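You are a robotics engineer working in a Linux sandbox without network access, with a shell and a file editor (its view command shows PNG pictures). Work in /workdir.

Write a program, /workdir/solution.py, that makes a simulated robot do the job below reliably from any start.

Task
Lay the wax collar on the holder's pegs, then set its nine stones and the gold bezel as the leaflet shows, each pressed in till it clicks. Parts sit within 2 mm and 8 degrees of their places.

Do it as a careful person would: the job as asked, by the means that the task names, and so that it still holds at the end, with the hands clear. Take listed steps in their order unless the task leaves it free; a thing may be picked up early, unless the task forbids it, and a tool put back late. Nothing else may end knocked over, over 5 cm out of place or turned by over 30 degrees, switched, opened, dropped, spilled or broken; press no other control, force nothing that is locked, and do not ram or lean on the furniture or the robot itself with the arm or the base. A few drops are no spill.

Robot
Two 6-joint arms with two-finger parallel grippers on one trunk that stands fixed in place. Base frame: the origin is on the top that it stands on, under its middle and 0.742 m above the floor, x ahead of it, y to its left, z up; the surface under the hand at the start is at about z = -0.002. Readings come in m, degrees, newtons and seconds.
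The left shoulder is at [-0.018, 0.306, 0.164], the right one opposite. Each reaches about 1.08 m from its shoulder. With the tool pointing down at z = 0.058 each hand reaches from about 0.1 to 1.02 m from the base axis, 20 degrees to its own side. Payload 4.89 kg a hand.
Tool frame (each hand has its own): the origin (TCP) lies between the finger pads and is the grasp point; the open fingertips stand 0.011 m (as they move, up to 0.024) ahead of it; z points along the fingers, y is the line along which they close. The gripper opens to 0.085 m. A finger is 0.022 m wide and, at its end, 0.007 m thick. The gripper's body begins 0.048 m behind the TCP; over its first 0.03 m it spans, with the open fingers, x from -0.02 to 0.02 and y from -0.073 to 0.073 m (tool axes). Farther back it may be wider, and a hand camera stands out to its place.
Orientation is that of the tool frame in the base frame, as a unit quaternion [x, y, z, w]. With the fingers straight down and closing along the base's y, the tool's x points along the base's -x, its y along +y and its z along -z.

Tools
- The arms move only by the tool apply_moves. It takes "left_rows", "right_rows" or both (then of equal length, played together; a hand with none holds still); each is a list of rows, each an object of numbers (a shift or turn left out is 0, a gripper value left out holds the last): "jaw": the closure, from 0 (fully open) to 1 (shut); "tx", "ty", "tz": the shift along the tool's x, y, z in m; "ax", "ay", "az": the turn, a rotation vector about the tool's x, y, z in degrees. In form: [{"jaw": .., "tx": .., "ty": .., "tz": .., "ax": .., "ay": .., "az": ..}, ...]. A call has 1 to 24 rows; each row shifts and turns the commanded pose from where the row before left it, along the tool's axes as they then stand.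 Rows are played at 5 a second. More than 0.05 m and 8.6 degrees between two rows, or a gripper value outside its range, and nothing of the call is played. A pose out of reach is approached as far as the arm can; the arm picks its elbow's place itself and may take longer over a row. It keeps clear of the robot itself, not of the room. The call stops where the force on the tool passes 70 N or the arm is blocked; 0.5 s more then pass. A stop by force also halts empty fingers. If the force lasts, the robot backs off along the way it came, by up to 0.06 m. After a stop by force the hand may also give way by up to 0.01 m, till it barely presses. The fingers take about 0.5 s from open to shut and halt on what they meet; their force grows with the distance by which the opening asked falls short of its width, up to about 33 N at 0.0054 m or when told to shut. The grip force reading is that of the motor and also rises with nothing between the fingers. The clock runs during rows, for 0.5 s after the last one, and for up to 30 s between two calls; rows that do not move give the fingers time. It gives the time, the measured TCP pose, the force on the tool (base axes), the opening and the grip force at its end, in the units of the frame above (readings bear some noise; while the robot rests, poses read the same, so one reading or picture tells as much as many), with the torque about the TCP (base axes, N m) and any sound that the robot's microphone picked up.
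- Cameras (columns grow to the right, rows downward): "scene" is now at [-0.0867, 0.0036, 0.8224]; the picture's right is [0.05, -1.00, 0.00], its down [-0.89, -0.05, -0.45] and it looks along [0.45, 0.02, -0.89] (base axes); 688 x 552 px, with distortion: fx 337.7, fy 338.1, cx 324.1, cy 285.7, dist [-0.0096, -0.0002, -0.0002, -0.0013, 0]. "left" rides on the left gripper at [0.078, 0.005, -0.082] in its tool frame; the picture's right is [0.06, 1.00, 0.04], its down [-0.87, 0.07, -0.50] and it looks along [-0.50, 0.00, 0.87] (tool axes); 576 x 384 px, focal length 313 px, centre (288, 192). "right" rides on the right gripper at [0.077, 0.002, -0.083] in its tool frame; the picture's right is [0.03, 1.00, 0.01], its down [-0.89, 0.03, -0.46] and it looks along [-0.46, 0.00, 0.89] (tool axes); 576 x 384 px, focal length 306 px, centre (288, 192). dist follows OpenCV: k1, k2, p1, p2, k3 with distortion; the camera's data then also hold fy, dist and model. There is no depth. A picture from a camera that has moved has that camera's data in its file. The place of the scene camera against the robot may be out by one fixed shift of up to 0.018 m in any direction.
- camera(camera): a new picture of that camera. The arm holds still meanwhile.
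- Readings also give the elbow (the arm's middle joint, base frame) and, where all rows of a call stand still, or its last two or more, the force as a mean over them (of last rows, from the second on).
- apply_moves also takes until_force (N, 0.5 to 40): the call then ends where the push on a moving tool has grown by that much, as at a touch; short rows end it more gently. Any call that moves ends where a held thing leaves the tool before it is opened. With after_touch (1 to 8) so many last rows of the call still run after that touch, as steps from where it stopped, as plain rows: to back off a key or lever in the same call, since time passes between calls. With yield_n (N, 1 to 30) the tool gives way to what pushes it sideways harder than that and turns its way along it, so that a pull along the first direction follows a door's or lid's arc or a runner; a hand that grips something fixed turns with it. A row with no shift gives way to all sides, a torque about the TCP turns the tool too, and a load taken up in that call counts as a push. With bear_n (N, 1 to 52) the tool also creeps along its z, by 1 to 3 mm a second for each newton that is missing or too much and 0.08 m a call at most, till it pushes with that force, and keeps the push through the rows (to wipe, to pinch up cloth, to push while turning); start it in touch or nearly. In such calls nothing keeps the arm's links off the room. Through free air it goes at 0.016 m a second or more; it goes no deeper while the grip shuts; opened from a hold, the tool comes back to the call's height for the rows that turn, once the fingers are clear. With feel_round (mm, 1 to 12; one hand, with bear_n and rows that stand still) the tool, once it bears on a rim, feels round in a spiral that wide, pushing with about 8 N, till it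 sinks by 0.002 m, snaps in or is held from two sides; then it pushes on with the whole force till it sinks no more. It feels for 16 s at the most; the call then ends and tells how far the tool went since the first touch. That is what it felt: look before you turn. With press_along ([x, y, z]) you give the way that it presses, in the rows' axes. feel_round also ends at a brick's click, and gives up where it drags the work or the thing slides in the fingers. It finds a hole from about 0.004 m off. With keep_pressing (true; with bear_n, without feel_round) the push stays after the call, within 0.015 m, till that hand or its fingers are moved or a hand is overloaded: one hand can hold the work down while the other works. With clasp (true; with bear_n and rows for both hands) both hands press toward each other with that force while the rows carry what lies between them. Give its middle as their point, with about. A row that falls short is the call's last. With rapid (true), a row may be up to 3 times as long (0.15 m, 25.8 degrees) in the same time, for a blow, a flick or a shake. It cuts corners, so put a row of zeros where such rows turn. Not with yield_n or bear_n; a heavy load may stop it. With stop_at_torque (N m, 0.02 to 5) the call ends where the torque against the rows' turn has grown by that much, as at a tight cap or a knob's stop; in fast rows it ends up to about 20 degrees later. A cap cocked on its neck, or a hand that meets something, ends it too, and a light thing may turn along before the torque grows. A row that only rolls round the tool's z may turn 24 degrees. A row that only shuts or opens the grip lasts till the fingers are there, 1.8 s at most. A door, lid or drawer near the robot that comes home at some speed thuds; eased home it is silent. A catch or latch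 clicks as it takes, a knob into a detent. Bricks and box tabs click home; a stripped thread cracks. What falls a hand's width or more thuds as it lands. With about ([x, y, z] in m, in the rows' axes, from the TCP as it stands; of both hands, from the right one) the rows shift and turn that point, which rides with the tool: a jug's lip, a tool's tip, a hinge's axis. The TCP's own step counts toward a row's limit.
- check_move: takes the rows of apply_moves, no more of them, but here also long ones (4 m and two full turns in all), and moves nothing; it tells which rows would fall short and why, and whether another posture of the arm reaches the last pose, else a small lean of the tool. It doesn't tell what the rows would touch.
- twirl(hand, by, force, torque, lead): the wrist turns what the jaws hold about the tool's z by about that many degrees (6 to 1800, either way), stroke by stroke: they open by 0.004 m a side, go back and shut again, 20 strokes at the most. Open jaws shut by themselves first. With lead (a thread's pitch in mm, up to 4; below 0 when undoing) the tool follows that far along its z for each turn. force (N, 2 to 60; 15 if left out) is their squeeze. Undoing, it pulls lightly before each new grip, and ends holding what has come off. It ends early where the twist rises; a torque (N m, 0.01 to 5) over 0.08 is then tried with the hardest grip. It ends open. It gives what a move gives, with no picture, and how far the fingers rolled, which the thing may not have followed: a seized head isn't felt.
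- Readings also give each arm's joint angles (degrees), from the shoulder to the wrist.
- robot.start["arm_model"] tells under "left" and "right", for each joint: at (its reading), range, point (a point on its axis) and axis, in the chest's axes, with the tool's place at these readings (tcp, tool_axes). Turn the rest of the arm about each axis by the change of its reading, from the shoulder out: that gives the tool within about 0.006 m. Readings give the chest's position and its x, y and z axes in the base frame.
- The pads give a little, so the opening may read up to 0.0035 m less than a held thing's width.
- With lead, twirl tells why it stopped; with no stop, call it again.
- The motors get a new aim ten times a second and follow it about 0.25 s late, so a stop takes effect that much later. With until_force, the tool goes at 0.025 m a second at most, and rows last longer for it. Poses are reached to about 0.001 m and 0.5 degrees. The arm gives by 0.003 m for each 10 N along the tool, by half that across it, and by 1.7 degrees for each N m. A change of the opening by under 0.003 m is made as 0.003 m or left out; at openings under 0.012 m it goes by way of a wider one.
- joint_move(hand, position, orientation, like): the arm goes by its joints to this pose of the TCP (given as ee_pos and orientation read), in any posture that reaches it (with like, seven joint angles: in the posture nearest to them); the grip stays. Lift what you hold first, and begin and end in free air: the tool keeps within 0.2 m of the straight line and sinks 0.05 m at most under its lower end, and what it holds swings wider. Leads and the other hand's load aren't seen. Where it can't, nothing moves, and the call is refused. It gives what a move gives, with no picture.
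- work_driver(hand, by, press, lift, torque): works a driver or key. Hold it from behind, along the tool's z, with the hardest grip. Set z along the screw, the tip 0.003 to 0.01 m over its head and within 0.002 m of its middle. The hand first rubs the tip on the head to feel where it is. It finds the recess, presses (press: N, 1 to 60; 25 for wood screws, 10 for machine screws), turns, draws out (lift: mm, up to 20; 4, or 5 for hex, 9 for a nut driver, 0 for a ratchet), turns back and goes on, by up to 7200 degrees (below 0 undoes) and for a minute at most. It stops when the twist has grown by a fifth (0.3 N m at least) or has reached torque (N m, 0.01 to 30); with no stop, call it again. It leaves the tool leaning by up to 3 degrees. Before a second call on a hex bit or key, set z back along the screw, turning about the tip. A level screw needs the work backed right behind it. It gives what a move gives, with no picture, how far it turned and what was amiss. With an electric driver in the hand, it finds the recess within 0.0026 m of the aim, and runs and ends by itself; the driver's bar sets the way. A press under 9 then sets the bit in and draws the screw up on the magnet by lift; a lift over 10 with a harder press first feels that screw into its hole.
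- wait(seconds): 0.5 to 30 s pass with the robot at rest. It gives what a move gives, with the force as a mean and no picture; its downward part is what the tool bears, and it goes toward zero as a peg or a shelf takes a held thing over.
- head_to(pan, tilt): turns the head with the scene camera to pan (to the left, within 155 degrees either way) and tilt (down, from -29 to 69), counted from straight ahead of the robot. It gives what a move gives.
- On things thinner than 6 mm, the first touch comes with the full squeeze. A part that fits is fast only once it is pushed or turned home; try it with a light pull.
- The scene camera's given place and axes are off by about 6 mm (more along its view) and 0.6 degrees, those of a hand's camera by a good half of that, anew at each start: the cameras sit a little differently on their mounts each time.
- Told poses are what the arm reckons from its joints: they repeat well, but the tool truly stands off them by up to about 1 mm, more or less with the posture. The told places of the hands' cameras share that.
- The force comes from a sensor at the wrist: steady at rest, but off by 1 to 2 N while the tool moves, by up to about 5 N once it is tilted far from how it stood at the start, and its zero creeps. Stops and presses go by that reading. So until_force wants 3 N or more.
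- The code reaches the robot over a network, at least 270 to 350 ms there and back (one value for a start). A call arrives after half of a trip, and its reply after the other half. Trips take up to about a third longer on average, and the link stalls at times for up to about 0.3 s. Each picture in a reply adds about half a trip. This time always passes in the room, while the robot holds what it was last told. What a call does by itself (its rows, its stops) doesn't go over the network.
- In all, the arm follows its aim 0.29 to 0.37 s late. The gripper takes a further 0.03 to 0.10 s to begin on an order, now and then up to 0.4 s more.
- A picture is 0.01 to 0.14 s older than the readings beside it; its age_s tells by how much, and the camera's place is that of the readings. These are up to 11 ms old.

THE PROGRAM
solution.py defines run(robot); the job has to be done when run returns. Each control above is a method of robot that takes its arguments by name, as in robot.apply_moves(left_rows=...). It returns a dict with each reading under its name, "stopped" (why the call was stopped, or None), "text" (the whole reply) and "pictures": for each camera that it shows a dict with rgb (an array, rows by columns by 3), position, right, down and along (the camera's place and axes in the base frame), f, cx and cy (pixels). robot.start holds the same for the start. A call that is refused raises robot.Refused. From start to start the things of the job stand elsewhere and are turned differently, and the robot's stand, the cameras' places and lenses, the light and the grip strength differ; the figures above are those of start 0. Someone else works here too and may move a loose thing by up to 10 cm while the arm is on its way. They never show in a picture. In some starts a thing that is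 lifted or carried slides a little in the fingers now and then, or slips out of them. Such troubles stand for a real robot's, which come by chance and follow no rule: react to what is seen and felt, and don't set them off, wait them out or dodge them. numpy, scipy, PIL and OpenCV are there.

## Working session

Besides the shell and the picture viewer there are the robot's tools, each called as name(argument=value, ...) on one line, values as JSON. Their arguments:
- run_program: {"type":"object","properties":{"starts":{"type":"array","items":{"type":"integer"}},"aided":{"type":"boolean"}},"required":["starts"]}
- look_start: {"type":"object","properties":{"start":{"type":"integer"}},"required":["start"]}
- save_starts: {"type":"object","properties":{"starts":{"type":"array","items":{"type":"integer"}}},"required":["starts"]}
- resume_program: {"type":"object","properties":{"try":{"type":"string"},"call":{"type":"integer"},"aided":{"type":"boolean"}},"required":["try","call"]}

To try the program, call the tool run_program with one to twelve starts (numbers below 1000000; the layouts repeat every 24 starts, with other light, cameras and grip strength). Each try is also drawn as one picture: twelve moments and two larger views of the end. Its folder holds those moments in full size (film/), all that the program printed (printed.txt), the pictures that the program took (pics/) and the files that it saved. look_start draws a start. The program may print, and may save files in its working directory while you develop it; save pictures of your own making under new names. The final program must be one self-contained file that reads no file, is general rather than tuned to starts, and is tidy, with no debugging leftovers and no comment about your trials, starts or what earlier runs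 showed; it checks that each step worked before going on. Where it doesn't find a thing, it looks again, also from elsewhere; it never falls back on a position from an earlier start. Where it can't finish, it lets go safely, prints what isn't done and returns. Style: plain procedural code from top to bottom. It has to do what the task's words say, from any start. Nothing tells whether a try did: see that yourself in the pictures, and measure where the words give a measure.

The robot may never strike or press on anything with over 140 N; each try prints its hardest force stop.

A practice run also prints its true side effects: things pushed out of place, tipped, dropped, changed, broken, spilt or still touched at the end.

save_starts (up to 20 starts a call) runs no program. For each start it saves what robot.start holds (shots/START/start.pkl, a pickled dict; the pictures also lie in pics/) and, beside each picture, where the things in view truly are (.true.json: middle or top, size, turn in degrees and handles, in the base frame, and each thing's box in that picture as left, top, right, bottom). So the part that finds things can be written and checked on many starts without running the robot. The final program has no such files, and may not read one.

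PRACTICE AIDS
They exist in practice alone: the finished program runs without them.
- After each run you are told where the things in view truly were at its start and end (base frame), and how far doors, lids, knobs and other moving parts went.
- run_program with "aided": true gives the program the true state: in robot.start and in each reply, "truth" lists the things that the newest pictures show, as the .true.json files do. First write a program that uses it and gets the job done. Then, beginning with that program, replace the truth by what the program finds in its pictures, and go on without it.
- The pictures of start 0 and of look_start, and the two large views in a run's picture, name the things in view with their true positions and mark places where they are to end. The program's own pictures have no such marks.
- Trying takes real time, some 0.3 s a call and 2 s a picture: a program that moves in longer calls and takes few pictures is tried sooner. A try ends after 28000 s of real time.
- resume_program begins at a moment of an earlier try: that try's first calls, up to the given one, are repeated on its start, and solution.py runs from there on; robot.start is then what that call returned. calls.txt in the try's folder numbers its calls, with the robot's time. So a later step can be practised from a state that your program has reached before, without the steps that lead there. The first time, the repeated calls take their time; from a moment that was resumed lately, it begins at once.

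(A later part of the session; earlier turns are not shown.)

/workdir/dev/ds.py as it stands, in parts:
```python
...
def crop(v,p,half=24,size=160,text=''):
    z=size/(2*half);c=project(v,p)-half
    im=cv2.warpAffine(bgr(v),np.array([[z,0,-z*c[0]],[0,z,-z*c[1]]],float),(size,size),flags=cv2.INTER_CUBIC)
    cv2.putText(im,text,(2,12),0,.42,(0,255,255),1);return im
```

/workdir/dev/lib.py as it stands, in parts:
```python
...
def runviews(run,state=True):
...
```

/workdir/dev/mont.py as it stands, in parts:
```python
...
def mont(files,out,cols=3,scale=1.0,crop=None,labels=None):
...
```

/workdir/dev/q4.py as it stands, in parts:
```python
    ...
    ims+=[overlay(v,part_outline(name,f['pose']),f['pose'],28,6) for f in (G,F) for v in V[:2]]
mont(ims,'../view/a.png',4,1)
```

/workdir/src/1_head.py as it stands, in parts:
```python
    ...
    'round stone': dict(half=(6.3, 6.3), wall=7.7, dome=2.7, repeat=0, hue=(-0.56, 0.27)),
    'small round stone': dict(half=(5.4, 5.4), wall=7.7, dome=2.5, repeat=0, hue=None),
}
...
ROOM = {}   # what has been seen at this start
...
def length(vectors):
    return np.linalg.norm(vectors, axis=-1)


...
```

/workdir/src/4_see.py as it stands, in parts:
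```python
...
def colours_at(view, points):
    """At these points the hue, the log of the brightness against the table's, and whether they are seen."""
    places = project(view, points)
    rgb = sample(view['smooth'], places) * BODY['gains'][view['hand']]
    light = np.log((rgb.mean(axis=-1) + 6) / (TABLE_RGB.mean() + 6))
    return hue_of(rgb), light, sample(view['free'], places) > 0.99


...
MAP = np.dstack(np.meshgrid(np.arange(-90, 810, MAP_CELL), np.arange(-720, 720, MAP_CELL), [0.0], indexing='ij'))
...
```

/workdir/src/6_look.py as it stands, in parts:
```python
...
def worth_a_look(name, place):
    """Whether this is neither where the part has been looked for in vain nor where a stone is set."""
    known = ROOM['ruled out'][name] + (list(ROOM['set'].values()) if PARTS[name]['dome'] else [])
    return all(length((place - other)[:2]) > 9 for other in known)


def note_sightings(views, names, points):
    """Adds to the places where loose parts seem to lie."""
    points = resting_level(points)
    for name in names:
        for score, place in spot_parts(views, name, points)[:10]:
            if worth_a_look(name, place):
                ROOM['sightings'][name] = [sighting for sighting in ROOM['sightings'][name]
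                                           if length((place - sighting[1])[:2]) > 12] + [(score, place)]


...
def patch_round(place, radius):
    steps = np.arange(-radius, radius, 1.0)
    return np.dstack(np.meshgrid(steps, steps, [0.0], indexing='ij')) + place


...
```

```bash
cd /workdir/dev; cat > w1.py <<'E'
from ds import *
ims=[]
for run,ns,pl,true in (('044_start140',(474,478),(194.6,-220.8,0),(187,-291)),('044_start133',(535,544),(296.8,26.5,0),(463,11)),('044_start133',(603,631),None,(463,11)),('044_start140',(532,560),None,(187,-291))):
    V=[v for v in runviews(run) if ns[0]<=v['n']<ns[1]];name='small round stone';ROOM['ruled out'][name]=[];ROOM['sightings'][name]=[];ROOM['set'].pop((name,-68.8))
    if pl: V=[V[0],V[-1]];note_sightings(V,[name],patch_round(pl,190))
    else:
        for some in [[v] for v in V]+[V]: note_sightings(some,[name],MAP)
    S=sorted(ROOM['sightings'][name],key=lambda s:-s[0]);k=[i for i,s in enumerate(S) if length(s[1][:2]-true)<10]
    print(run,ns,len(S),k,[round(S[i][0],2) for i in k],[round(s[0],2) for s in S[:14]])
    for s in S[:9]+[S[i] for i in k[:1]]:
        v=V[-1] if pl else max(V,key=lambda v:colours_at(v,s[1][None])[1][0]*colours_at(v,s[1][None])[2][0])
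        ims.append(crop(v,s[1],24,150,'%.2f'%s[0]))
mont(ims,'../view/a.png',10,1)
E
python w1.py
```

```text
044_start140 (474, 478) 8 [1] [0.57] [1.38, 0.57, 0.55, 0.39, 0.37, 0.37, 0.34, 0.34]
044_start133 (535, 544) 6 [2] [0.64] [0.68, 0.67, 0.64, 0.64, 0.51, 0.27]
044_start133 (603, 631) 42 [9] [0.66] [1.25, 0.87, 0.79, 0.78, 0.76, 0.75, 0.72, 0.72, 0.68, 0.66, 0.56, 0.52, 0.52, 0.52]
044_start140 (532, 560) 37 [5] [0.64] [1.07, 0.84, 0.83, 0.7, 0.67, 0.64, 0.58, 0.58, 0.57, 0.57, 0.55, 0.53, 0.48, 0.4]
```

View /workdir/view/a.png

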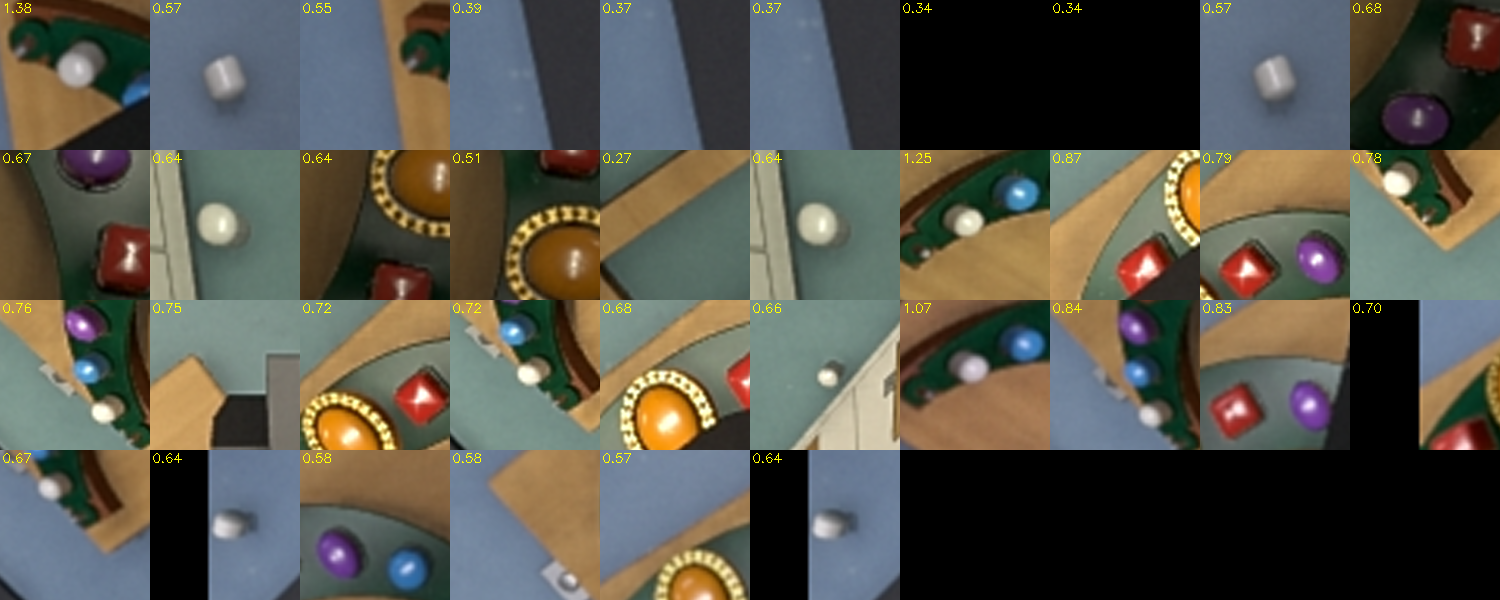

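```bash
cd /workdir/src && wc -l *.py && cat 1_head.py 2_arm.py 3_move.py
```

```text
  134 1_head.py
  135 2_arm.py
  133 3_move.py
  273 4_see.py
  159 5_fit.py
  280 6_look.py
  452 7_job.py
 1566 total
"""Lays the wax collar on the holder's pegs, then sets its nine stones and the gold bezel.

Lengths are in mm and angles in degrees. A pose is a 4 x 4 matrix in the base frame.
One hand works at a time, while the other is parked high up.
"""
from itertools import islice, product

import cv2
import numpy as np
from scipy import ndimage
from scipy.spatial.transform import Rotation

# The robot. The left arm is the mirror image of the right one.
SIDE = {'left': -1, 'right': 1}
OTHER = {'left': 'right', 'right': 'left'}
HUB, PLATE_HALF = np.array([60.0, -420.0, 164.0]), 100.0
UPPER_ARM, FOREARM, WRIST_ASIDE, WRIST_OUT, HAND_LENGTH = 425.0, 392.0, 134.0, 100.0, 242.0
PARKED = np.array([55.0, 260.0, 700.0, 0.0, 0.0, 55.0])
FULL_OPENING = 85.3
UP = np.array([0.0, 0.0, 1.0])
SIGHT = np.array([0.0, -0.2, 1.0])   # in a hand camera's frame, a line of sight well clear of the fingers
CARRY_HEIGHT = 90.0
OWN_WIDTH = 530.0

# The work at its usual size; all of it is scaled together by the size that the holder is seen to have.
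# Holder and collar have their origin at the arc's centre, on their top face, and y toward the open side.
ARC_RADIUS = 88.5
BED_INNER, BED_OUTER, BED_ANGLE, BED_HEIGHT = 78.4, 98.45, 86.0, 10.5
BOARD_MIDDLE, BOARD_HALF, BOARD_HEIGHT, BOARD_ROUNDING = np.array([0, -53.4]), np.array([111.6, 62.8]), 16.8, 3.0
TAB_MIDDLE, TAB_HALF = (122.0, -65.5), 13.0
PEGS = np.array([[-87.43, -13.7, 0.0], [87.43, -13.7, 0.0]])
COLLAR_THICKNESS, COLLAR_ROUNDING, COLLAR_ANGLE, EYELET_RADIUS, RIM_HEIGHT = 3.9, 0.8, 75.0, 6.8, 3.3

# A part has its origin under its middle. 'repeat' is the turn after which it looks the same (0: round).
PARTS = {
    'large oval stone': dict(half=(9.0, 12.3), wall=7.8, dome=3.8, repeat=180, hue=(0.38, -0.75)),
    'gold bezel': dict(half=(14.05, 17.3), wall=7.7, dome=0.0, repeat=180, hue=(0.08, -0.30)),
    'square stone': dict(half=(6.8, 6.8), wall=7.3, dome=3.0, repeat=90, hue=(0.70, 0.06)),
    'small oval stone': dict(half=(5.85, 8.15), wall=7.7, dome=2.6, repeat=180, hue=(0.30, 0.57)),
    'round stone': dict(half=(6.3, 6.3), wall=7.7, dome=2.7, repeat=0, hue=(-0.56, 0.27)),
    'small round stone': dict(half=(5.4, 5.4), wall=7.7, dome=2.5, repeat=0, hue=None),
}
BEADS, BEAD_HEIGHT = 24, 0.5

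# The leaflet's steps: each part, and the angle of its seat along the collar.
STEPS = [('large oval stone', 0.0), ('gold bezel', 0.0),
         ('square stone', 20.2), ('square stone', -20.2),
         ('small oval stone', 37.45), ('small oval stone', -37.45),
         ('round stone', 53.7), ('round stone', -53.7),
         ('small round stone', 68.8), ('small round stone', -68.8)]

BODY = {}   # the robot, its last reading, and for each hand its aim, load and camera corrections
ROOM = {}   # what has been seen at this start


# ---------------------------------------------------------------- geometry

def turn(x=0.0, y=0.0, z=0.0):
    """The rotation matrix of a rotation vector."""
    return cv2.Rodrigues(np.radians([x, y, z]))[0]


def pose(place=(0, 0, 0), axes=np.eye(3)):
    result = np.eye(4)
    result[:3, :3], result[:3, 3] = axes, place
    return result


def step_pose(step):
    """The pose made of a shift and a rotation vector."""
    return pose(step[:3], turn(*step[3:6]))


def inverse(frame):
    return pose(-frame[:3, 3] @ frame[:3, :3], frame[:3, :3].T)


def step_between(first, second):
    """The shift and the rotation vector that lead from one pose to another, in the axes of the first."""
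    change = inverse(first) @ second
    return np.r_[change[:3, 3], Rotation.from_matrix(change[:3, :3]).as_rotvec(degrees=True)]


def apply(frame, points):
    return np.asarray(points, float) @ frame[:3, :3].T + frame[:3, 3]


def raised(frame, by):
    return pose(by * UP) @ frame


def drawn_back(tool, by):
    """The tool pose this much higher, and a little back toward the wrist where that leans."""
    return pose(by * (UP - tool[:3, 2] * (1, 1, 0))) @ tool


def pointing_down(yaw, pitch=0.0):
    """Tool axes. At yaw 0 the camera is on the robot's side; pitch leans the wrist away from the camera."""
    return turn(z=yaw) @ np.diag([-1.0, 1.0, -1.0]) @ turn(y=pitch)


def yaw_of(frame):
    return np.degrees(np.arctan2(-frame[0, 1], frame[1, 1]))


def tilt_of(frame):
    return np.degrees(np.arccos(np.clip(frame[2, 2], -1, 1)))


def wrapped(angle, period=360.0):
    return (angle + period / 2) % period - period / 2


def length(vectors):
    return np.linalg.norm(vectors, axis=-1)


def unit(vectors):
    return vectors / np.maximum(length(vectors), 1e-9)[..., None]


def radial(angles):
    """The outward directions at these angles along the arc of holder or collar."""
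    angles = np.radians(angles)
    return np.stack([np.sin(angles), -np.cos(angles), 0 * angles], axis=-1)


def straight(first, second, stride=40.0, twist=7.5):
    """The poses along a straight way, without the first."""
    step = step_between(first, second)
    count = int(max(length(step[:3]) / stride, length(step[3:]) / twist)) + 1
    return [first @ step_pose(step * (k + 1) / count) for k in range(count)]


# ---------------------------------------------------------------- where the arms fit

def mirrored(hand, frame):
    flip = np.diag([1.0, SIDE[hand], 1.0, 1.0])
    return flip @ frame @ flip


def posture_of(hand, tool):
    """A tool pose as the arm's swing, the tool's reach and height, and the three angles of the wrist."""
    tool = mirrored(hand, tool)
    x, y, _ = tool[:3, 3] - HAND_LENGTH * tool[:3, 2] - HUB
    swing = np.degrees(np.arctan2(y, x) - np.arcsin(min(1.0, WRIST_ASIDE / np.hypot(x, y))))
    axes = turn(z=-swing) @ tool[:3, :3] @ pointing_down(0)
    nod, lean = np.degrees([np.arctan2(axes[0, 2], axes[2, 2]), np.arcsin(-axes[1, 2])])
    roll = -np.degrees(np.arctan2(axes[1, 0], axes[1, 1]))
    return np.array([swing, (tool[:3, 3] - HUB) @ turn(z=swing)[:, 0], tool[2, 3], nod, lean, roll])


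def tool_of(hand, posture):
    swing, reach, height, nod, lean, roll = posture
    axes = turn(y=nod) @ turn(x=lean) @ pointing_down(-roll)
    place = (reach, WRIST_ASIDE + HAND_LENGTH * axes[1, 2], height - HUB[2])
    return mirrored(hand, pose(HUB, turn(z=swing)) @ pose(place, axes))


def fingertip(opening):
    """How far the fingertips stand ahead of the tool's origin."""
    return 24.0 - 13.0 * (max(opening, 0.0) / 85.0) ** 2.5


def finger_boxes(opening, grow=0.0):
    """Boxes that hold the fingers, each as points on its edges in the tool frame."""
    inner, tip = opening / 2, fingertip(opening)
    sizes = ((11, inner + 7.5, -30, tip), (11, inner + 16, -50, tip - 14),
             (14, inner + 30, -60, tip - 38), (20, 63 + opening / 8.5, -70, tip - 60))
    return [np.array([[x * (half + grow), sign * y, z] for x in (-1, 0, 1)
                      for y in (inner - grow, outer + grow) for z in (back, front + grow)])
            for sign in (1, -1) for half, outer, back, front in sizes]


def balls_along(*links):
    """Rows of x, y, z and radius that fill links given as start, end, radius and count."""
    return np.vstack([np.c_[np.linspace(start, end, count), np.full(count, radius)]
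                      for start, end, radius, count in links])


POLE = balls_along(((0, 0, 10), (0, 0, 40), 50, 2), ((0, 0, 85), (40, 0, 85), 28, 3),
                   ((0, 0, 100), (-120, 0, 760), 28, 20), ((-110, -50, 830), (-110, 50, 830), 50, 3))
HAND = balls_along(((0, 0, -90), (0, 0, -140), 42, 3), ((50, 0, -92), (84, 0, -92), 24, 2))
TABLE_MARGINS = np.repeat([45, 12, -50, 5], [15, 7, 3, 2])   # for the balls of forearm, wrist, gripper and camera


def arm_balls(hand, tool, spare=0.0):
    """Balls that fill the arm up to the elbow, and from there on; None unless it reaches with this much to spare."""
    swing, _, _, nod, _, roll = posture_of(hand, tool)
    out, aside, _ = turn(z=swing).T
    same = mirrored(hand, tool)
    knuckle = same[:3, 3] - HAND_LENGTH * same[:3, 2]
    wrist = knuckle - WRIST_OUT * turn(z=swing) @ turn(y=nod)[:, 0]
    reach, rise = (wrist - HUB) @ out, wrist[2] - HUB[2]
    span = np.hypot(reach, rise)
    if min(span / 3 - 43, UPPER_ARM + FOREARM - span - 2, 173 - abs(roll), (knuckle - HUB) @ out / 3 - 38) < spare:
        return None
    lift = np.arctan2(reach, rise) - np.arccos((span ** 2 + UPPER_ARM ** 2 - FOREARM ** 2) / (2 * span * UPPER_ARM))
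    elbow = HUB + UPPER_ARM * (np.sin(lift) * out + np.cos(lift) * UP)
    upper = balls_along((HUB - 150 * UP, HUB, 60, 5), (HUB + 38 * aside, HUB + 158 * aside, 60, 4),
                        (HUB + 138 * aside, elbow + 138 * aside, 50, 11), (elbow + 27 * aside, elbow + 147 * aside, 55, 4))
    lower = balls_along((elbow + 7 * aside, wrist - 127 * aside, 38, 10), (wrist - 140 * aside, wrist, 40, 5),
                        (wrist, knuckle, 40, 4), (knuckle, knuckle + 70 * same[:3, 2], 40, 3))
    flip = (1, SIDE[hand], 1, 1)
    return upper * flip, np.vstack([lower * flip, np.c_[apply(tool, HAND[:, :3]), HAND[:, 3]]])


def gap_between(first, second):
    return (length(first[:, None, :3] - second[:, :3]) - first[:, 3:] - second[:, 3]).min()


def body_gap(hand, tool, fingers, others):
    """How much farther than the robot demands the arm keeps from itself and from the rest of the robot."""
    balls = arm_balls(hand, tool)
    if balls is None:
        return -np.inf
    upper, lower = balls
    lower = np.vstack([lower, np.c_[apply(tool, fingers), np.zeros(len(fingers))]])
    return min(gap_between(lower[10:15], upper) - 55, gap_between(lower[15:], upper) - 24,
               gap_between(np.vstack([upper, lower]), others))


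def rest_of_body(hand, other_tool):
    """The balls of the head's pole and of the other arm, with the room that the robot keeps round them."""
    arm = np.vstack(arm_balls(OTHER[hand], other_tool) or [POLE[:0]])
    return np.vstack([POLE[:5] - (0, 0, 0, 3), POLE[5:] + (0, 0, 0, 18), arm + (0, 0, 0, 36)])


def box_distance(outside):
    """The distance from a box, given how far points lie outside each pair of its faces."""
    outside = np.stack(outside, axis=-1)
    return length(np.maximum(outside, 0)) + np.minimum(outside.max(axis=-1), 0)


def leaflet_distance(points):
    """The leaflet is a tent; its frame lies at the middle of its near foot, with x pointing into it."""
    x, y, z = np.moveaxis(apply(inverse(ROOM['leaflet']), points), -1, 0)
    ridge = 0.23 * ROOM['leaflet width']
    slope = (np.abs(x - ridge) - ridge) * np.sin(np.radians(70)) + z * np.cos(np.radians(70))
    return box_distance([np.maximum(slope, z - min(2.8 * ridge, 300)), np.abs(y) - ROOM['leaflet width'] / 2])


def wall_distance(points):
    """Walls may stand along the table's far and left edges."""
    x, y, _ = apply(inverse(ROOM['corner']), points).T
    return np.minimum(15 - x, np.maximum(-35 - y, OWN_WIDTH - points[:, 1]))


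def holder_distance(points, hand='right'):
    x, y, z = np.moveaxis(apply(inverse(ROOM['holder'][hand]), points) / ROOM['scale'], -1, 0)
    board = box_distance([np.abs(x) - BOARD_HALF[0], np.abs(y - BOARD_MIDDLE[1]) - BOARD_HALF[1], z + BED_HEIGHT])
    bed = box_distance([np.abs(np.hypot(x, y) - ARC_RADIUS) - 10 + y / 11, y + 5, z - COLLAR_THICKNESS])
    return np.minimum(board, bed) * ROOM['scale']


def room_gap(hand, tool, fingers):
    """How near the arm, with these points in its tool frame, comes to the things round it."""
    upper, lower = arm_balls(hand, tool)
    balls = np.vstack([upper, lower, np.c_[apply(tool, fingers), np.zeros(len(fingers))]])
    points = balls[:, :3]
    distances = [leaflet_distance(points), wall_distance(points)]
    over_table = lower[:, 2] - lower[:, 3] - ROOM['table'] - TABLE_MARGINS
    if 'clutter' in ROOM:
        clutter = box_distance([map_value(ROOM['clutter'], points), points[:, 2] - ROOM['table'] - 130])
        clutter[:len(upper)] = np.inf
        distances += [clutter, holder_distance(points, hand)]
    return min((np.min(distances, axis=0) - balls[:, 3]).min(), over_table.min())


# ---------------------------------------------------------------- moving

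def reading(hand, name):
    return BODY['reading'][f'{hand}_{name}']


def tool_now(hand):
    return pose(np.array(reading(hand, 'ee_pos')) * 1000, Rotation.from_quat(reading(hand, 'orientation')).as_matrix())


def opening_now(hand):
    return reading(hand, 'opening') * 1000


def play(hand, rows, **options):
    """Plays rows; tells whether they ran to their end."""
    for first in range(0, len(rows), 24):
        BODY['reading'] = BODY['robot'].apply_moves(**{f'{hand}_rows': rows[first:first + 24]}, **options)
        BODY['sounds'] += [sound for sound in ('snap', 'pop') if sound in str(BODY['reading'].get('heard'))]
        if BODY['reading']['stopped']:
            return False
    return True


def open_to(hand, opening):
    play(hand, [dict(jaw=float(np.clip(1 - opening / FULL_OPENING, 0, 1))), {}, {}])


def rows_along(path):
    steps = [step_between(*pair) / (1000, 1000, 1000, 1, 1, 1) for pair in zip(path, path[1:])]
    return [dict(zip(('tx', 'ty', 'tz', 'ax', 'ay', 'az'), step.tolist())) for step in steps]


def follow(hand, path, **options):
    """Moves the tool through these poses; tells whether it got to the last.

    Rows count from the robot's aim, which isn't told and which the arm meets only roughly.
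    So the aim is reckoned along, and drawn toward the measured pose after each move.
    """
    ended = play(hand, rows_along([BODY['aim'][hand]] + path) + [{}, {}], **options)
    tool = tool_now(hand)
    miss = step_between(tool, path[-1])
    arrived = ended and length(miss[:3]) < 8 and length(miss[3:]) < 2
    limit = np.array([0.3, 0.3, 0.3, 0.22, 0.22, 0.22])
    BODY['aim'][hand] = tool @ step_pose(np.where(np.abs(miss) < 3 * limit, np.clip(0.7 * miss, -limit, limit), 0))
    return arrived


def glide(hand, goal, stride=25.0, **options):
    return follow(hand, straight(BODY['aim'][hand], goal, stride), **options)


def swung(hand, first, second, stride):
    """The poses on the way from one posture to another, without the first."""
    change = np.abs(second - first)
    way = length([np.radians(change[0]) * (max(first[1], second[1]) + 50), change[1], change[2]]) + 4.3 * change[4]
    twist = abs((second - first) @ (1, 0, 0, 0, 0, -1)) + change[0] / 2 + change[3] + change[4]
    count = int(max(way, 5.3 * twist) / stride) + 1
    return [tool_of(hand, posture) for posture in np.linspace(first, second, count + 1)[1:]]


def gaps_at(hand, tool, fingers, others):
    """The arm's clearance from the robot and from the room."""
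    body = body_gap(hand, tool, fingers, others)
    return np.array([body, room_gap(hand, tool, fingers) if body > -np.inf else body])


def routes(hand, goal, stride):
    """Yields clear ways to a pose, the lowest first: straight up, round the arm's base, and straight down."""
    start = BODY['aim'][hand]
    fingers = np.vstack(finger_boxes(opening_now(hand)) + BODY['load'])
    others = rest_of_body(hand, tool_now(OTHER[hand]))

    def clear(path):
        least = np.min([gaps_at(hand, path[k], fingers, others) for k in (0, -1)] + [(8, 20)], axis=0) - 2
        return least[0] > -40 and all((gaps_at(hand, tool, fingers, others) > least).all() for tool in path)

    if arm_balls(hand, goal, 1.0) is None:
        return
    for height in (CARRY_HEIGHT, 180, 350):
        ends = [raised(end, max(0, ROOM['table'] + height - end[2, 3])) for end in (start, goal)]
        rise, sink = straight(start, ends[0], stride), straight(ends[1], goal, stride)
        if not (clear([start] + rise) and clear([ends[1]] + sink)):
            continue
        first, last = (posture_of(hand, end) for end in ends)
        detours = [[np.r_[stop[0], reach, stop[2:]] for stop in between]
                   for between in ([(first + last) / 2], [first, last]) for reach in (420, 330, 520, 250)]
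        for detour in [[]] + detours:
            stops = [first] + detour + [last]
            across = [tool for pair in zip(stops, stops[1:]) for tool in swung(hand, *pair, stride)]
            if clear([ends[0]] + across):
                yield rise + across, sink


def in_reach(hand, path):
    """Asks the robot whether it can follow this path."""
    path = [BODY['aim'][hand]] + path
    picked = np.unique(np.linspace(0, len(path) - 1, 25).round().astype(int))
    try:
        reply = BODY['robot'].check_move(**{f'{hand}_rows': rows_along([path[k] for k in picked])})
    except BODY['robot'].Refused:
        return False
    return 'fall short' not in reply['text']


def travel(hand, goal, then=(), stride=40.0):
    """Takes the tool to a pose from which it can go on to those in then; tells whether it got there."""
    for across, sink in islice(routes(hand, goal, stride), 4):
        if in_reach(hand, across + sink + list(then)):
            BODY['trail'][hand].append(across[-1])
            if len(sink) == 1:
                return follow(hand, across + sink)
            return follow(hand, across) and glide(hand, goal)
    return False


def park(hand):
    """Takes the arm out of the way. While there is no way there, it goes back to where it was before."""
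    goal = tool_of(hand, PARKED)
    for earlier in BODY['trail'][hand][::-1][:12] + [goal, goal]:
        if length(step_between(tool_now(hand), goal)) < 20 or travel(hand, goal):
            return True
        travel(hand, earlier)
    return False


def fits(hand, tool, opening=0.0, load=(), room=10.0):
    """Whether the arm has room in this pose while the other is parked."""
    fingers = np.vstack(finger_boxes(opening) + list(load))
    others = rest_of_body(hand, tool_of(OTHER[hand], PARKED))
    return bool((gaps_at(hand, tool, fingers, others) > (0, room)).all() and arm_balls(hand, tool, 2.0))
```

```bash
cd /workdir/src && cat 7_job.py
```

```text
# ---------------------------------------------------------------- the collar

def lower_until_touch(hand, goal, beyond, force=3):
    """Lowers the tool slowly to a pose and so far beyond it. Gives how far above that pose it ends."""
    glide(hand, raised(goal, -beyond), 1.5, until_force=force)
    return tool_now(hand)[2, 3] - goal[2, 3]


def lower_to_ground(hand):
    lower_until_touch(hand, BODY['aim'][hand], tool_now(hand)[2, 3] - ROOM['table'])


def let_go(hand, by=6.0):
    open_to(hand, opening_now(hand) + by)
    BODY['load'] = []
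    glide(hand, drawn_back(BODY['aim'][hand], 30), 8.0)


def collar_place(hand):
    return raised(ROOM['holder'][hand], COLLAR_THICKNESS * ROOM['scale'])


def collar_points(collar):
    return [apply(collar, COLLAR_EDGES[0][::4] * ROOM['scale'])]


def collar_moves(collar):
    """Yields ways to move the collar, the best first: the hand, the collar's pose in it, its width there, its goal.

    It is carried by its middle. Where no hand gets at that, it is first drawn a little away from the robot.
    """
    for angle in sorted(range(-64, 65, 8), key=abs):
        width = (2 * collar_half_width(abs(angle) - 5) + 1.7) * ROOM['scale']
        for hand in (BODY['working'], OTHER[BODY['working']]):
            place = collar_place(hand) if abs(angle) < 20 else pose((25, 0, 0)) @ collar
            for yaw in (angle, angle + 180):
                grip = inverse(pose((ARC_RADIUS - 0.5) * ROOM['scale'] * radial(angle) + 19 * UP, pointing_down(yaw)))
                tools = [raised(end @ inverse(grip), lift) for end in (collar, place) for lift in (0, 60)]
                if all(fits(hand, tool, width + 8, room=-2) for tool in tools):
                    yield hand, grip, width, place


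def grip_lightly(hand, width):
    """Closes the fingers a little further each time till they just bear, since a firm grip dents the wax."""
    for squeeze in np.arange(0.0, 2.6, 0.25):
        open_to(hand, width - squeeze)
        if reading(hand, 'gripper_force') > 1.2:
            return True
        open_to(hand, width + 4)
    return False


def take_collar(hand, collar, grip, width):
    """From just above it, makes sure that the collar is still there and grips it. Tells whether it is held."""
    goal = collar @ inverse(grip)
    if not glide(hand, raised(goal, 8), 8.0):
        return False
    fit = fit_outline([take_view(hand)], collar_outline, collar, (0.5, 0.5, 0.5, 0.2, 0.2, 0.2), (4, 3, 2, 2))
    if fit['match'] < 0.35 or lower_until_touch(hand, goal, 2) > 2.5:
        return False
    glide(hand, raised(BODY['aim'][hand], 1))
    return grip_lightly(hand, width)


def carry_collar(hand, grip):
    """Lowers the held collar over the pegs. Gives the pose in which it is likely to lie now."""
    pivot = inverse(grip)[:3, 3] * (1, 1, 0)
    BODY['load'] = collar_points(grip)
    glide(hand, raised(BODY['aim'][hand], 16), 3.0)
    for _ in range(4):
        arrived = travel(hand, raised(collar_place(hand) @ inverse(grip), 20), stride=20.0)
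        fit = fit_outline([take_view(hand)], collar_outline, tool_now(hand) @ grip, (0.6, 0.6, 0.4, 2, 2, 1), pivot=pivot)
        if reading(hand, 'gripper_force') < 0.6 and fit['match'] < 0.4:
            break
        if arrived:
            if fit['match'] > 0.4:
                grip = inverse(tool_now(hand)) @ fit['pose']
            goal = collar_place(hand) @ inverse(grip)
            glide(hand, raised(goal, 14), 5.0)
            lower_until_touch(hand, goal, 0.5)
            break
    else:
        lower_to_ground(hand)
    collar = tool_now(hand) @ grip
    return pose(np.minimum(collar[:3, 3], (np.inf, np.inf, collar_place(hand)[2, 3])), turn(z=yaw_of(collar)))


def move_collar(collar):
    """Moves the collar in the first way that the robot can. Gives the pose in which it is likely to lie now."""
    for hand, grip, width, place in collar_moves(collar):
        use_hand(hand)
        open_to(hand, width + 7)
        goal = collar @ inverse(grip)
        if travel(hand, raised(goal, 25), [raised(goal, -2)]):
            if take_collar(hand, collar, grip, width):
                grip = inverse(tool_now(hand)) @ collar
                if np.allclose(place, collar_place(hand)):
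                    collar = carry_collar(hand, grip)
                else:
                    glide(hand, place @ inverse(grip), 2.0, until_force=5)
                    collar = tool_now(hand) @ grip
            let_go(hand, 8.0)
            break
    return collar


def lay_collar(rough):
    """Lays the collar on the pegs, again if a look shows that it doesn't sit. Gives its pose on the holder."""
    for attempt in range(12):
        hand = next(collar_moves(rough), [BODY['working']])[0]
        collar = locate_collar(hand, rough)
        if collar is None:
            spotted = spot_collar(sweep(attempt))
            rough = rough if spotted is None else spotted
            continue
        marks = np.vstack([PEGS, ARC_RADIUS * radial(0)]) * ROOM['scale']
        off = inverse(collar_place(hand)) @ collar
        if (length(apply(off, marks) - marks) < (1.8, 1.8, 2.8)).all():
            return pose(off[:3, 3] * (1, 1, 0), turn(z=yaw_of(off)))
        rough = move_collar(collar)
    raise RuntimeError('the collar does not sit on the pegs')


# ---------------------------------------------------------------- the stones and the bezel

def holding(hand):
    return opening_now(hand) > 5 and reading(hand, 'gripper_force') > 5


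def width_across(name, grip):
    """The width between the fingers of a part that has this pose in the tool frame."""
    return np.ptp(apply(grip, part_corners(name) * ROOM['scale'])[:, 1])


def lowest_of(name, lying):
    return apply(lying, part_corners(name) * ROOM['scale'])[:, 2].min()


def ready_to_set(name, grip):
    """Whether a part that is held so can be set with the fingers clear of its rim and its neighbours."""
    crosswise, lengthwise = np.abs(grip[1, :2]) > 0.99
    square_on = lengthwise or crosswise and name != 'small oval stone' or not PARTS[name]['repeat']
    return square_on and tilt_of(grip) > 170 and abs(apply(grip, middle_of(name))[0]) < 4.5


def grip_ways(name, lying):
    """Ways to take a part: the tool's yaw and pitch, the part's place along the pads, their height, and a cost.

    A part that isn't upright is taken in a corner of the pads, its dome toward the camera, so that the hand
    can lean over and stand it on its foot. A stone that stands on its dome is first laid on its side.
    """
    part, yaws = PARTS[name], yaw_of(lying) + np.arange(0, 360, 15)
    holds = {(sign * pitch, sign * shift) for sign in (1, -1)
             for pitch, shift in ((0, 0), (0, 3), (0, 7), (0, 9), (12, 0), (12, -8), (25, -5), (35, -7), (52, -8))}
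    if tilt_of(lying) < 5:
        righting, low = [], RIM_HEIGHT + 0.4
    elif tilt_of(lying) > 160:
        turned, pitch, shift, low = (0, -17, -7, part['dome'] + 3.2) if part['dome'] else (90, -35, 6, 4.0)
        righting = [(yaw + turned, pitch, shift, low, 10 * (k % 2) - 25)
                    for k, yaw in enumerate(yaws[::6 if part['repeat'] else 1])]
    else:
        low = max(1.5, apply(lying, middle_of(name))[2] - lowest_of(name, lying) - 3)
        yaws = np.degrees(np.arctan2(-lying[1, 2], -lying[0, 2])) + np.arange(0, 360, 15)
        righting = [(yaws[0], 0, -6, low, -25), (yaws[0], 20, -6, low, -10)]
    askew = np.abs(wrapped(yaws - yaws[0], 180)) / 6 * bool(righting)
    return righting + [(yaw, pitch, shift, low, cost + abs(shift) / 2 + abs(pitch) / 10)
                       for yaw, cost in zip(yaws, askew) for pitch, shift in holds]


def clear_share(view, points, on_plate):
    """The share of these points just over the ground at which nothing lies."""
    hue, light, _ = colours_at(view, points)
    taken = [length((points - place)[..., :2]) < PARTS[name]['half'][1] + 2 for (name, _), place in ROOM['set'].items()]
    return np.where(holder_distance(points) < 7, ~np.any(taken, axis=0), looks_bare(hue, light * on_plate)).mean()


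def part_grips(hand, name, lying, above):
    """The tool poses in which a part can be taken, the best first."""
    middle, ground = apply(lying, middle_of(name)), lowest_of(name, lying)
    grips = []
    for yaw, pitch, shift, low, cost in grip_ways(name, lying):
        tool = pose((*middle[:2], ground + low), pointing_down(yaw, pitch))
        width = width_across(name, inverse(tool) @ lying)
        tool = tool @ pose((-shift, 0, -fingertip(width)))
        stages = tool, drawn_back(tool, 22), raised(drawn_back(tool, 22), 40)
        if not all(fits(hand, stage, width + 7, room=-1) for stage in stages):
            continue
        soles = np.array([[(x, sign * (width / 2 + y), fingertip(width)) for x in range(-12, 13, 2)]
                          for y in range(3, 13) for sign in (1, -1)])
        crowded = 1 - clear_share(above, apply(tool, soles), ground > ROOM['table'] + 2.5)
        gap = room_gap(hand, tool, np.vstack(finger_boxes(width + 7)))
        roll = abs(posture_of(hand, tool) - posture_of(hand, tool_now(hand)))[5]
        misses = sum(length((tool - other)[:3, 3]) < 8 and abs(tool[:, 1] @ other[:, 1]) > 0.9
                     for other in ROOM['failed grips'])
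        cost += 60 * min(crowded, 0.3) + 20 * np.exp(-gap / 1.5) + np.exp(-gap / 10) + roll / 200 + 10 * misses
        grips.append((cost + 8 * (not ready_to_set(name, inverse(tool) @ lying)), tool))
    return [tool for _, tool in sorted(grips, key=lambda grip: grip[0])]


def height_error(hand, name, lying):
    """How much higher a part lies than it was seen to, as the fingertips tell that touch the flat ground beside it."""
    ground = apply(tool_now(hand), [(x, 0, fingertip(opening_now(hand))) for x in (-11, 11)])[:, 2].min()
    error, height = ground - lowest_of(name, lying), ground - ROOM['table']
    likely = abs(error) < 2 and height < BOARD_HEIGHT + 4 or 0 < error and height < 1.5
    return error if likely and abs(lying[2, 2]) > 0.99 else 0.0


def take_part(hand, name, lying, above):
    """Picks a part up, after feeling with the open fingers how high it lies. Gives its pose in the tool, or None."""
    for goal in part_grips(hand, name, lying, above)[:20]:
        grip = inverse(goal) @ lying
        width = width_across(name, grip)
        if abs(opening_now(hand) - width - 7) > 1.5:
            open_to(hand, width + 7)
        if travel(hand, drawn_back(goal, 22), [raised(goal, 9), goal]):
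            break
    else:
        BODY['out of reach'][hand].append(lying[:3, 3])
        return None
    BODY['sounds'].append('start')
    freedom = (0.4, 0.4, 0.2, 0, 0, 1.5 * bool(PARTS[name]['repeat']))
    fit = fit_outline([take_view(hand)], part_outline(name, lying), lying, freedom, (4, 3, 2, 2))
    lying, goal = fit['pose'], fit['pose'] @ inverse(grip)
    leeway = 2.0 if tilt_of(lying) < 5 else 3.5
    if fit['match'] > 0.45 and glide(hand, raised(goal, 9), 8.0) and lower_until_touch(hand, goal, 10) < leeway:
        lying = raised(lying, height_error(hand, name, lying))
        goal = lying @ inverse(grip)
        glide(hand, raised(goal, max(0, tool_now(hand)[2, 3] + 0.6 - goal[2, 3])), 5.0)
        open_to(hand, 0)
        grip = inverse(tool_now(hand)) @ lying
        if -3 < width - opening_now(hand) < (3 if ready_to_set(name, grip) else 8) and not clicked():
            glide(hand, drawn_back(BODY['aim'][hand], 25), 8.0)
            if holding(hand):
                return pose((0, -apply(grip, middle_of(name))[1], 0)) @ grip
    ROOM['failed grips'].append(goal)
    let_go(hand)
    return None


def grip_as_seen(hand, name, grip):
    """The pose of the held part in the tool frame, put right if a picture shows that it has slid."""
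    view = take_view(hand)
    held = view['tool'] @ grip
    fit = fit_outline([view], part_outline(name, held), held, (2, 2), (10, 8, 6, 4, 3, 2, 2))
    slide = (inverse(view['tool']) @ fit['pose'] - grip)[0, 3]
    return pose((slide, 0, 0)) @ grip if fit['match'] > 0.45 and abs(slide) > 1.0 else grip


def clicked():
    """Whether a click was heard, and nothing has come out again since."""
    return BODY['sounds'][-1:] == ['snap']


def push(hand, forces):
    """Presses down from where the tool bears, with these forces in turn till it clicks, and eases off.

    The arm gives under the load, upward and a little outward, so it is aimed that much the other way.
    """
    def bear(force):
        goal = pose(-force * give) @ tool
        ended = play(hand, rows_along([BODY['aim'][hand]] + straight(BODY['aim'][hand], goal, 2.0)) + [{}] * 3)
        BODY['aim'][hand] = goal if ended else tool_now(hand)
        return ended

    tool, lacking = tool_now(hand), 0.0
    give = 0.36 * UP + 0.055 * turn(z=SIDE[hand] * posture_of(hand, tool)[0])[:, 0]
    for force in forces:
        if not bear(force + lacking):
            return
        if clicked():
            break
        lacking = np.clip(lacking + force - reading(hand, 'ft_force')[2], -8, 16)
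    bear(7)


def feel_for_seat(hand, radius):
    play(hand, [{}] * 3, bear_n=20, feel_round=radius, press_along=(-tool_now(hand)[2, :3]).tolist())
    BODY['aim'][hand] = tool_now(hand)


def put_in_seat(hand, name, angle, grip):
    """Brings the held part to its seat and presses it in. Tells whether it clicked or at least sank in."""
    repeat = PARTS[name]['repeat']
    across = (0 if repeat else angle) - yaw_of(inverse(grip))
    turns = np.arange(0, 360, repeat) if repeat else across + np.array([0, 180, 25, -25, 205, 155])
    seats = [seat_of(hand, angle) @ pose(axes=turn(z=yaw)) for yaw in turns]

    def effort(way):
        roll = posture_of(hand, way[1] @ inverse(grip))[5] - posture_of(hand, tool_now(hand))[5]
        return abs(wrapped(way[0] - across, 180)) + abs(roll) / 20

    def sunk():
        return tool_now(hand)[2, 3] - goal[2, 3] < RIM_HEIGHT - 0.9

    for _, seat in sorted(zip(turns, seats), key=effort):
        goal = seat @ inverse(grip)
        if fits(hand, raised(goal, 12), opening_now(hand) + 6, room=8):
            if any(holding(hand) and travel(hand, raised(goal, 18), [goal], 30.0) for _ in range(2)):
                break
    else:
        return False
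    BODY['sounds'].append('start')
    for radius in (3, 4, 5):
        grip = grip_as_seen(hand, name, grip)
        goal = seat @ inverse(grip)
        if not (holding(hand) and ready_to_set(name, grip) and glide(hand, raised(goal, 7), 8.0)):
            return False
        height = lower_until_touch(hand, goal, 3)
        if holding(hand) and height < 6 and not sunk():
            feel_for_seat(hand, radius)
        if holding(hand) and sunk() and not clicked():
            push(hand, (24, 34))
        if clicked() or holding(hand) and sunk():
            return True
        glide(hand, raised(goal, 18), 5.0)
    return False


def press_home(hand, name, angle):
    """Presses with the fingertips on a part that lies in its seat. Tells whether it clicks or has stayed in."""
    part, seat = PARTS[name], seat_of(hand, angle)
    opening = 0 if part['dome'] else (2 * part['half'][1] - 7) * ROOM['scale']
    open_to(hand, opening)
    top = seat[:3, 3] + ((part['wall'] + (part['dome'] or BEAD_HEIGHT)) * ROOM['scale'] + fingertip(opening)) * UP
    goals = [pose(top, pointing_down(yaw_of(seat) + angle + yaw)) for yaw in (0, 180)]
    for goal in sorted(goals, key=lambda goal: length(step_between(tool_now(hand), goal)[3:])):
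        if travel(hand, raised(goal, 9), [goal]):
            BODY['sounds'].append('start')
            if -2 < lower_until_touch(hand, goal, 3) < RIM_HEIGHT - 0.3 and not clicked():
                push(hand, (28, 38) if part['dome'] else (36, 43, 50, 57))
            height = tool_now(hand)[2, 3] - goal[2, 3]
            glide(hand, raised(goal, 25), 8.0)
            return clicked() or 'snap' in BODY['sounds'] and abs(height) < 0.9
    return False


def put_down(hand, name, grip):
    """Stands the held part on open table, leaning the hand as far as that needs and there is room for.

    Gives the place near which it lies.
    """
    lean = np.degrees(np.arctan2(grip[0, 2], -grip[2, 2]))
    if abs(lean) > 115:
        lean = min(lean % 360 - (85 if PARTS[name]['dome'] else 0), 74)
    else:
        lean = np.clip(lean, -35, 60) * (lean > -60)
    points = level(0)[::12, ::12].reshape(-1, 3)
    costs = length(points - ROOM['holder'][hand][:3, 3]) - 20 * np.minimum(map_value(ROOM['open'], points), 45)
    places = [place for place in points[np.argsort(costs)[:150]]
              if fits(hand, pose(place + 25 * UP, pointing_down(0)), 40, room=20)]
    for share, place, turned in product((1, 0.9, 0.75, 0), places, sorted(range(-150, 181, 30), key=abs)):
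        tool = pose(axes=pointing_down(yaw_of(tool_now(hand)) + turned, share * lean))
        corners = apply(tool @ grip, part_corners(name) * ROOM['scale'])
        goal = pose(place - (*corners.mean(axis=0)[:2], corners[:, 2].min())) @ tool
        if fits(hand, goal, 40, room=4) and fits(hand, raised(goal, 12), 40, room=14):
            if travel(hand, raised(goal, 12), [goal], 30.0):
                lower_until_touch(hand, goal, 5)
                let_go(hand, 8.0)
                return place + 5 * UP
        if not holding(hand):
            return resting_level(tool_now(hand)[:3, 3])
    raise RuntimeError(f'there is no room to put the {name} down')


def seat_of(hand, angle):
    return collar_place(hand) @ ROOM['collar'] @ pose(ARC_RADIUS * ROOM['scale'] * radial(angle))


def move_part(hand, name, angle, lying, above):
    """Takes a part and tries to set it. Tells whether it is in, and gives the place near which it lies now."""
    seat = seat_of(hand, angle)
    place, home = apply(lying, middle_of(name)), apply(seat, middle_of(name))
    if length((place - home)[:2]) < 2 and tilt_of(lying) < 30 and press_home(hand, name, angle):
        return True, home
    grip = take_part(hand, name, lying, above)
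    if grip is None:
        return False, place
    if ready_to_set(name, grip) and put_in_seat(hand, name, angle, grip):
        let_go(hand, 5.0)
        return clicked() or press_home(hand, name, angle), home
    return False, put_down(hand, name, grip) if holding(hand) else resting_level(tool_now(hand)[:3, 3])


def set_part(name, angle):
    """Finds a part and sets it; takes it anew when it slips or isn't held well. Tells whether it is in."""
    for attempt in range(16):
        found = find_part(name)
        if found is None:
            break
        hand, lying, above = found
        done, place = move_part(hand, name, angle, lying, above)
        if done:
            ROOM['set'][name, angle] = place
            return True
        look_there_first(name, place)
        if attempt and holder_distance(place) < 12:
            ROOM['collar'] = lay_collar(collar_place(hand) @ ROOM['collar'])
    return False


# ---------------------------------------------------------------- the job

def begin(robot):
    """Until the table has been seen, its far half counts as taken, and the arms keep within the robot's width."""
    BODY.clear()
    BODY.update(robot=robot, reading=robot.start, working='right', load=[], sounds=[], gains={}, wood={}, camera={},
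                mount={hand: np.eye(4) for hand in SIDE}, trail={hand: [] for hand in SIDE})
    BODY['aim'] = {hand: tool_now(hand) for hand in SIDE}
    BODY['out of reach'] = {hand: [] for hand in SIDE}
    ROOM.clear()
    ROOM.update({'table': -4.0, 'scale': 1.03, 'corner': pose((600, 0, 0)),
                 'leaflet': pose((380, 0, 0)), 'leaflet width': 2000.0, 'failed grips': [], 'set': {},
                 'sightings': {name: [] for name in PARTS}, 'ruled out': {name: [] for name in PARTS}})
    for hand in SIDE:
        glide(hand, raised(tool_now(hand), 100), 40.0)


def come_loose(name, angle):
    """Presses again on a part that was set. Tells whether it has to be set anew."""
    hand = hand_for(ROOM['set'][name, angle] + 5 * UP)
    use_hand(hand)
    if press_home(hand, name, angle):
        return False
    look_there_first(name, ROOM['set'].pop((name, angle)))
    return True


def run(robot):
    begin(robot)
    to_do = [('wax collar', 0.0)] + STEPS
    try:
        views, rough = survey()
        for hand in (BODY['working'], OTHER[BODY['working']]):
            views += measure_holder(hand)
        note_sightings(views, PARTS, MAP)
        ROOM['collar'] = lay_collar(rough)
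        to_do.pop(0)
        for _ in range(2 * len(STEPS)):
            BODY['sounds'].clear()
            if not (to_do and set_part(*to_do[0])):
                break
            earlier = [step for step in STEPS if step not in to_do and 'pop' in BODY['sounds']]
            to_do[:1] = [step for step in earlier if come_loose(*step)]
    except Exception as trouble:
        print('Stopped:', trouble)
    hand = BODY['working']
    if opening_now(hand) > 5 and reading(hand, 'gripper_force') > 1:
        lower_to_ground(hand)
        let_go(hand)
    for hand in (hand, OTHER[hand]):
        park(hand)
    print('Not done: ' + ', '.join(name for name, _ in to_do) if to_do else 'The collar is laid and all parts are in.')
```

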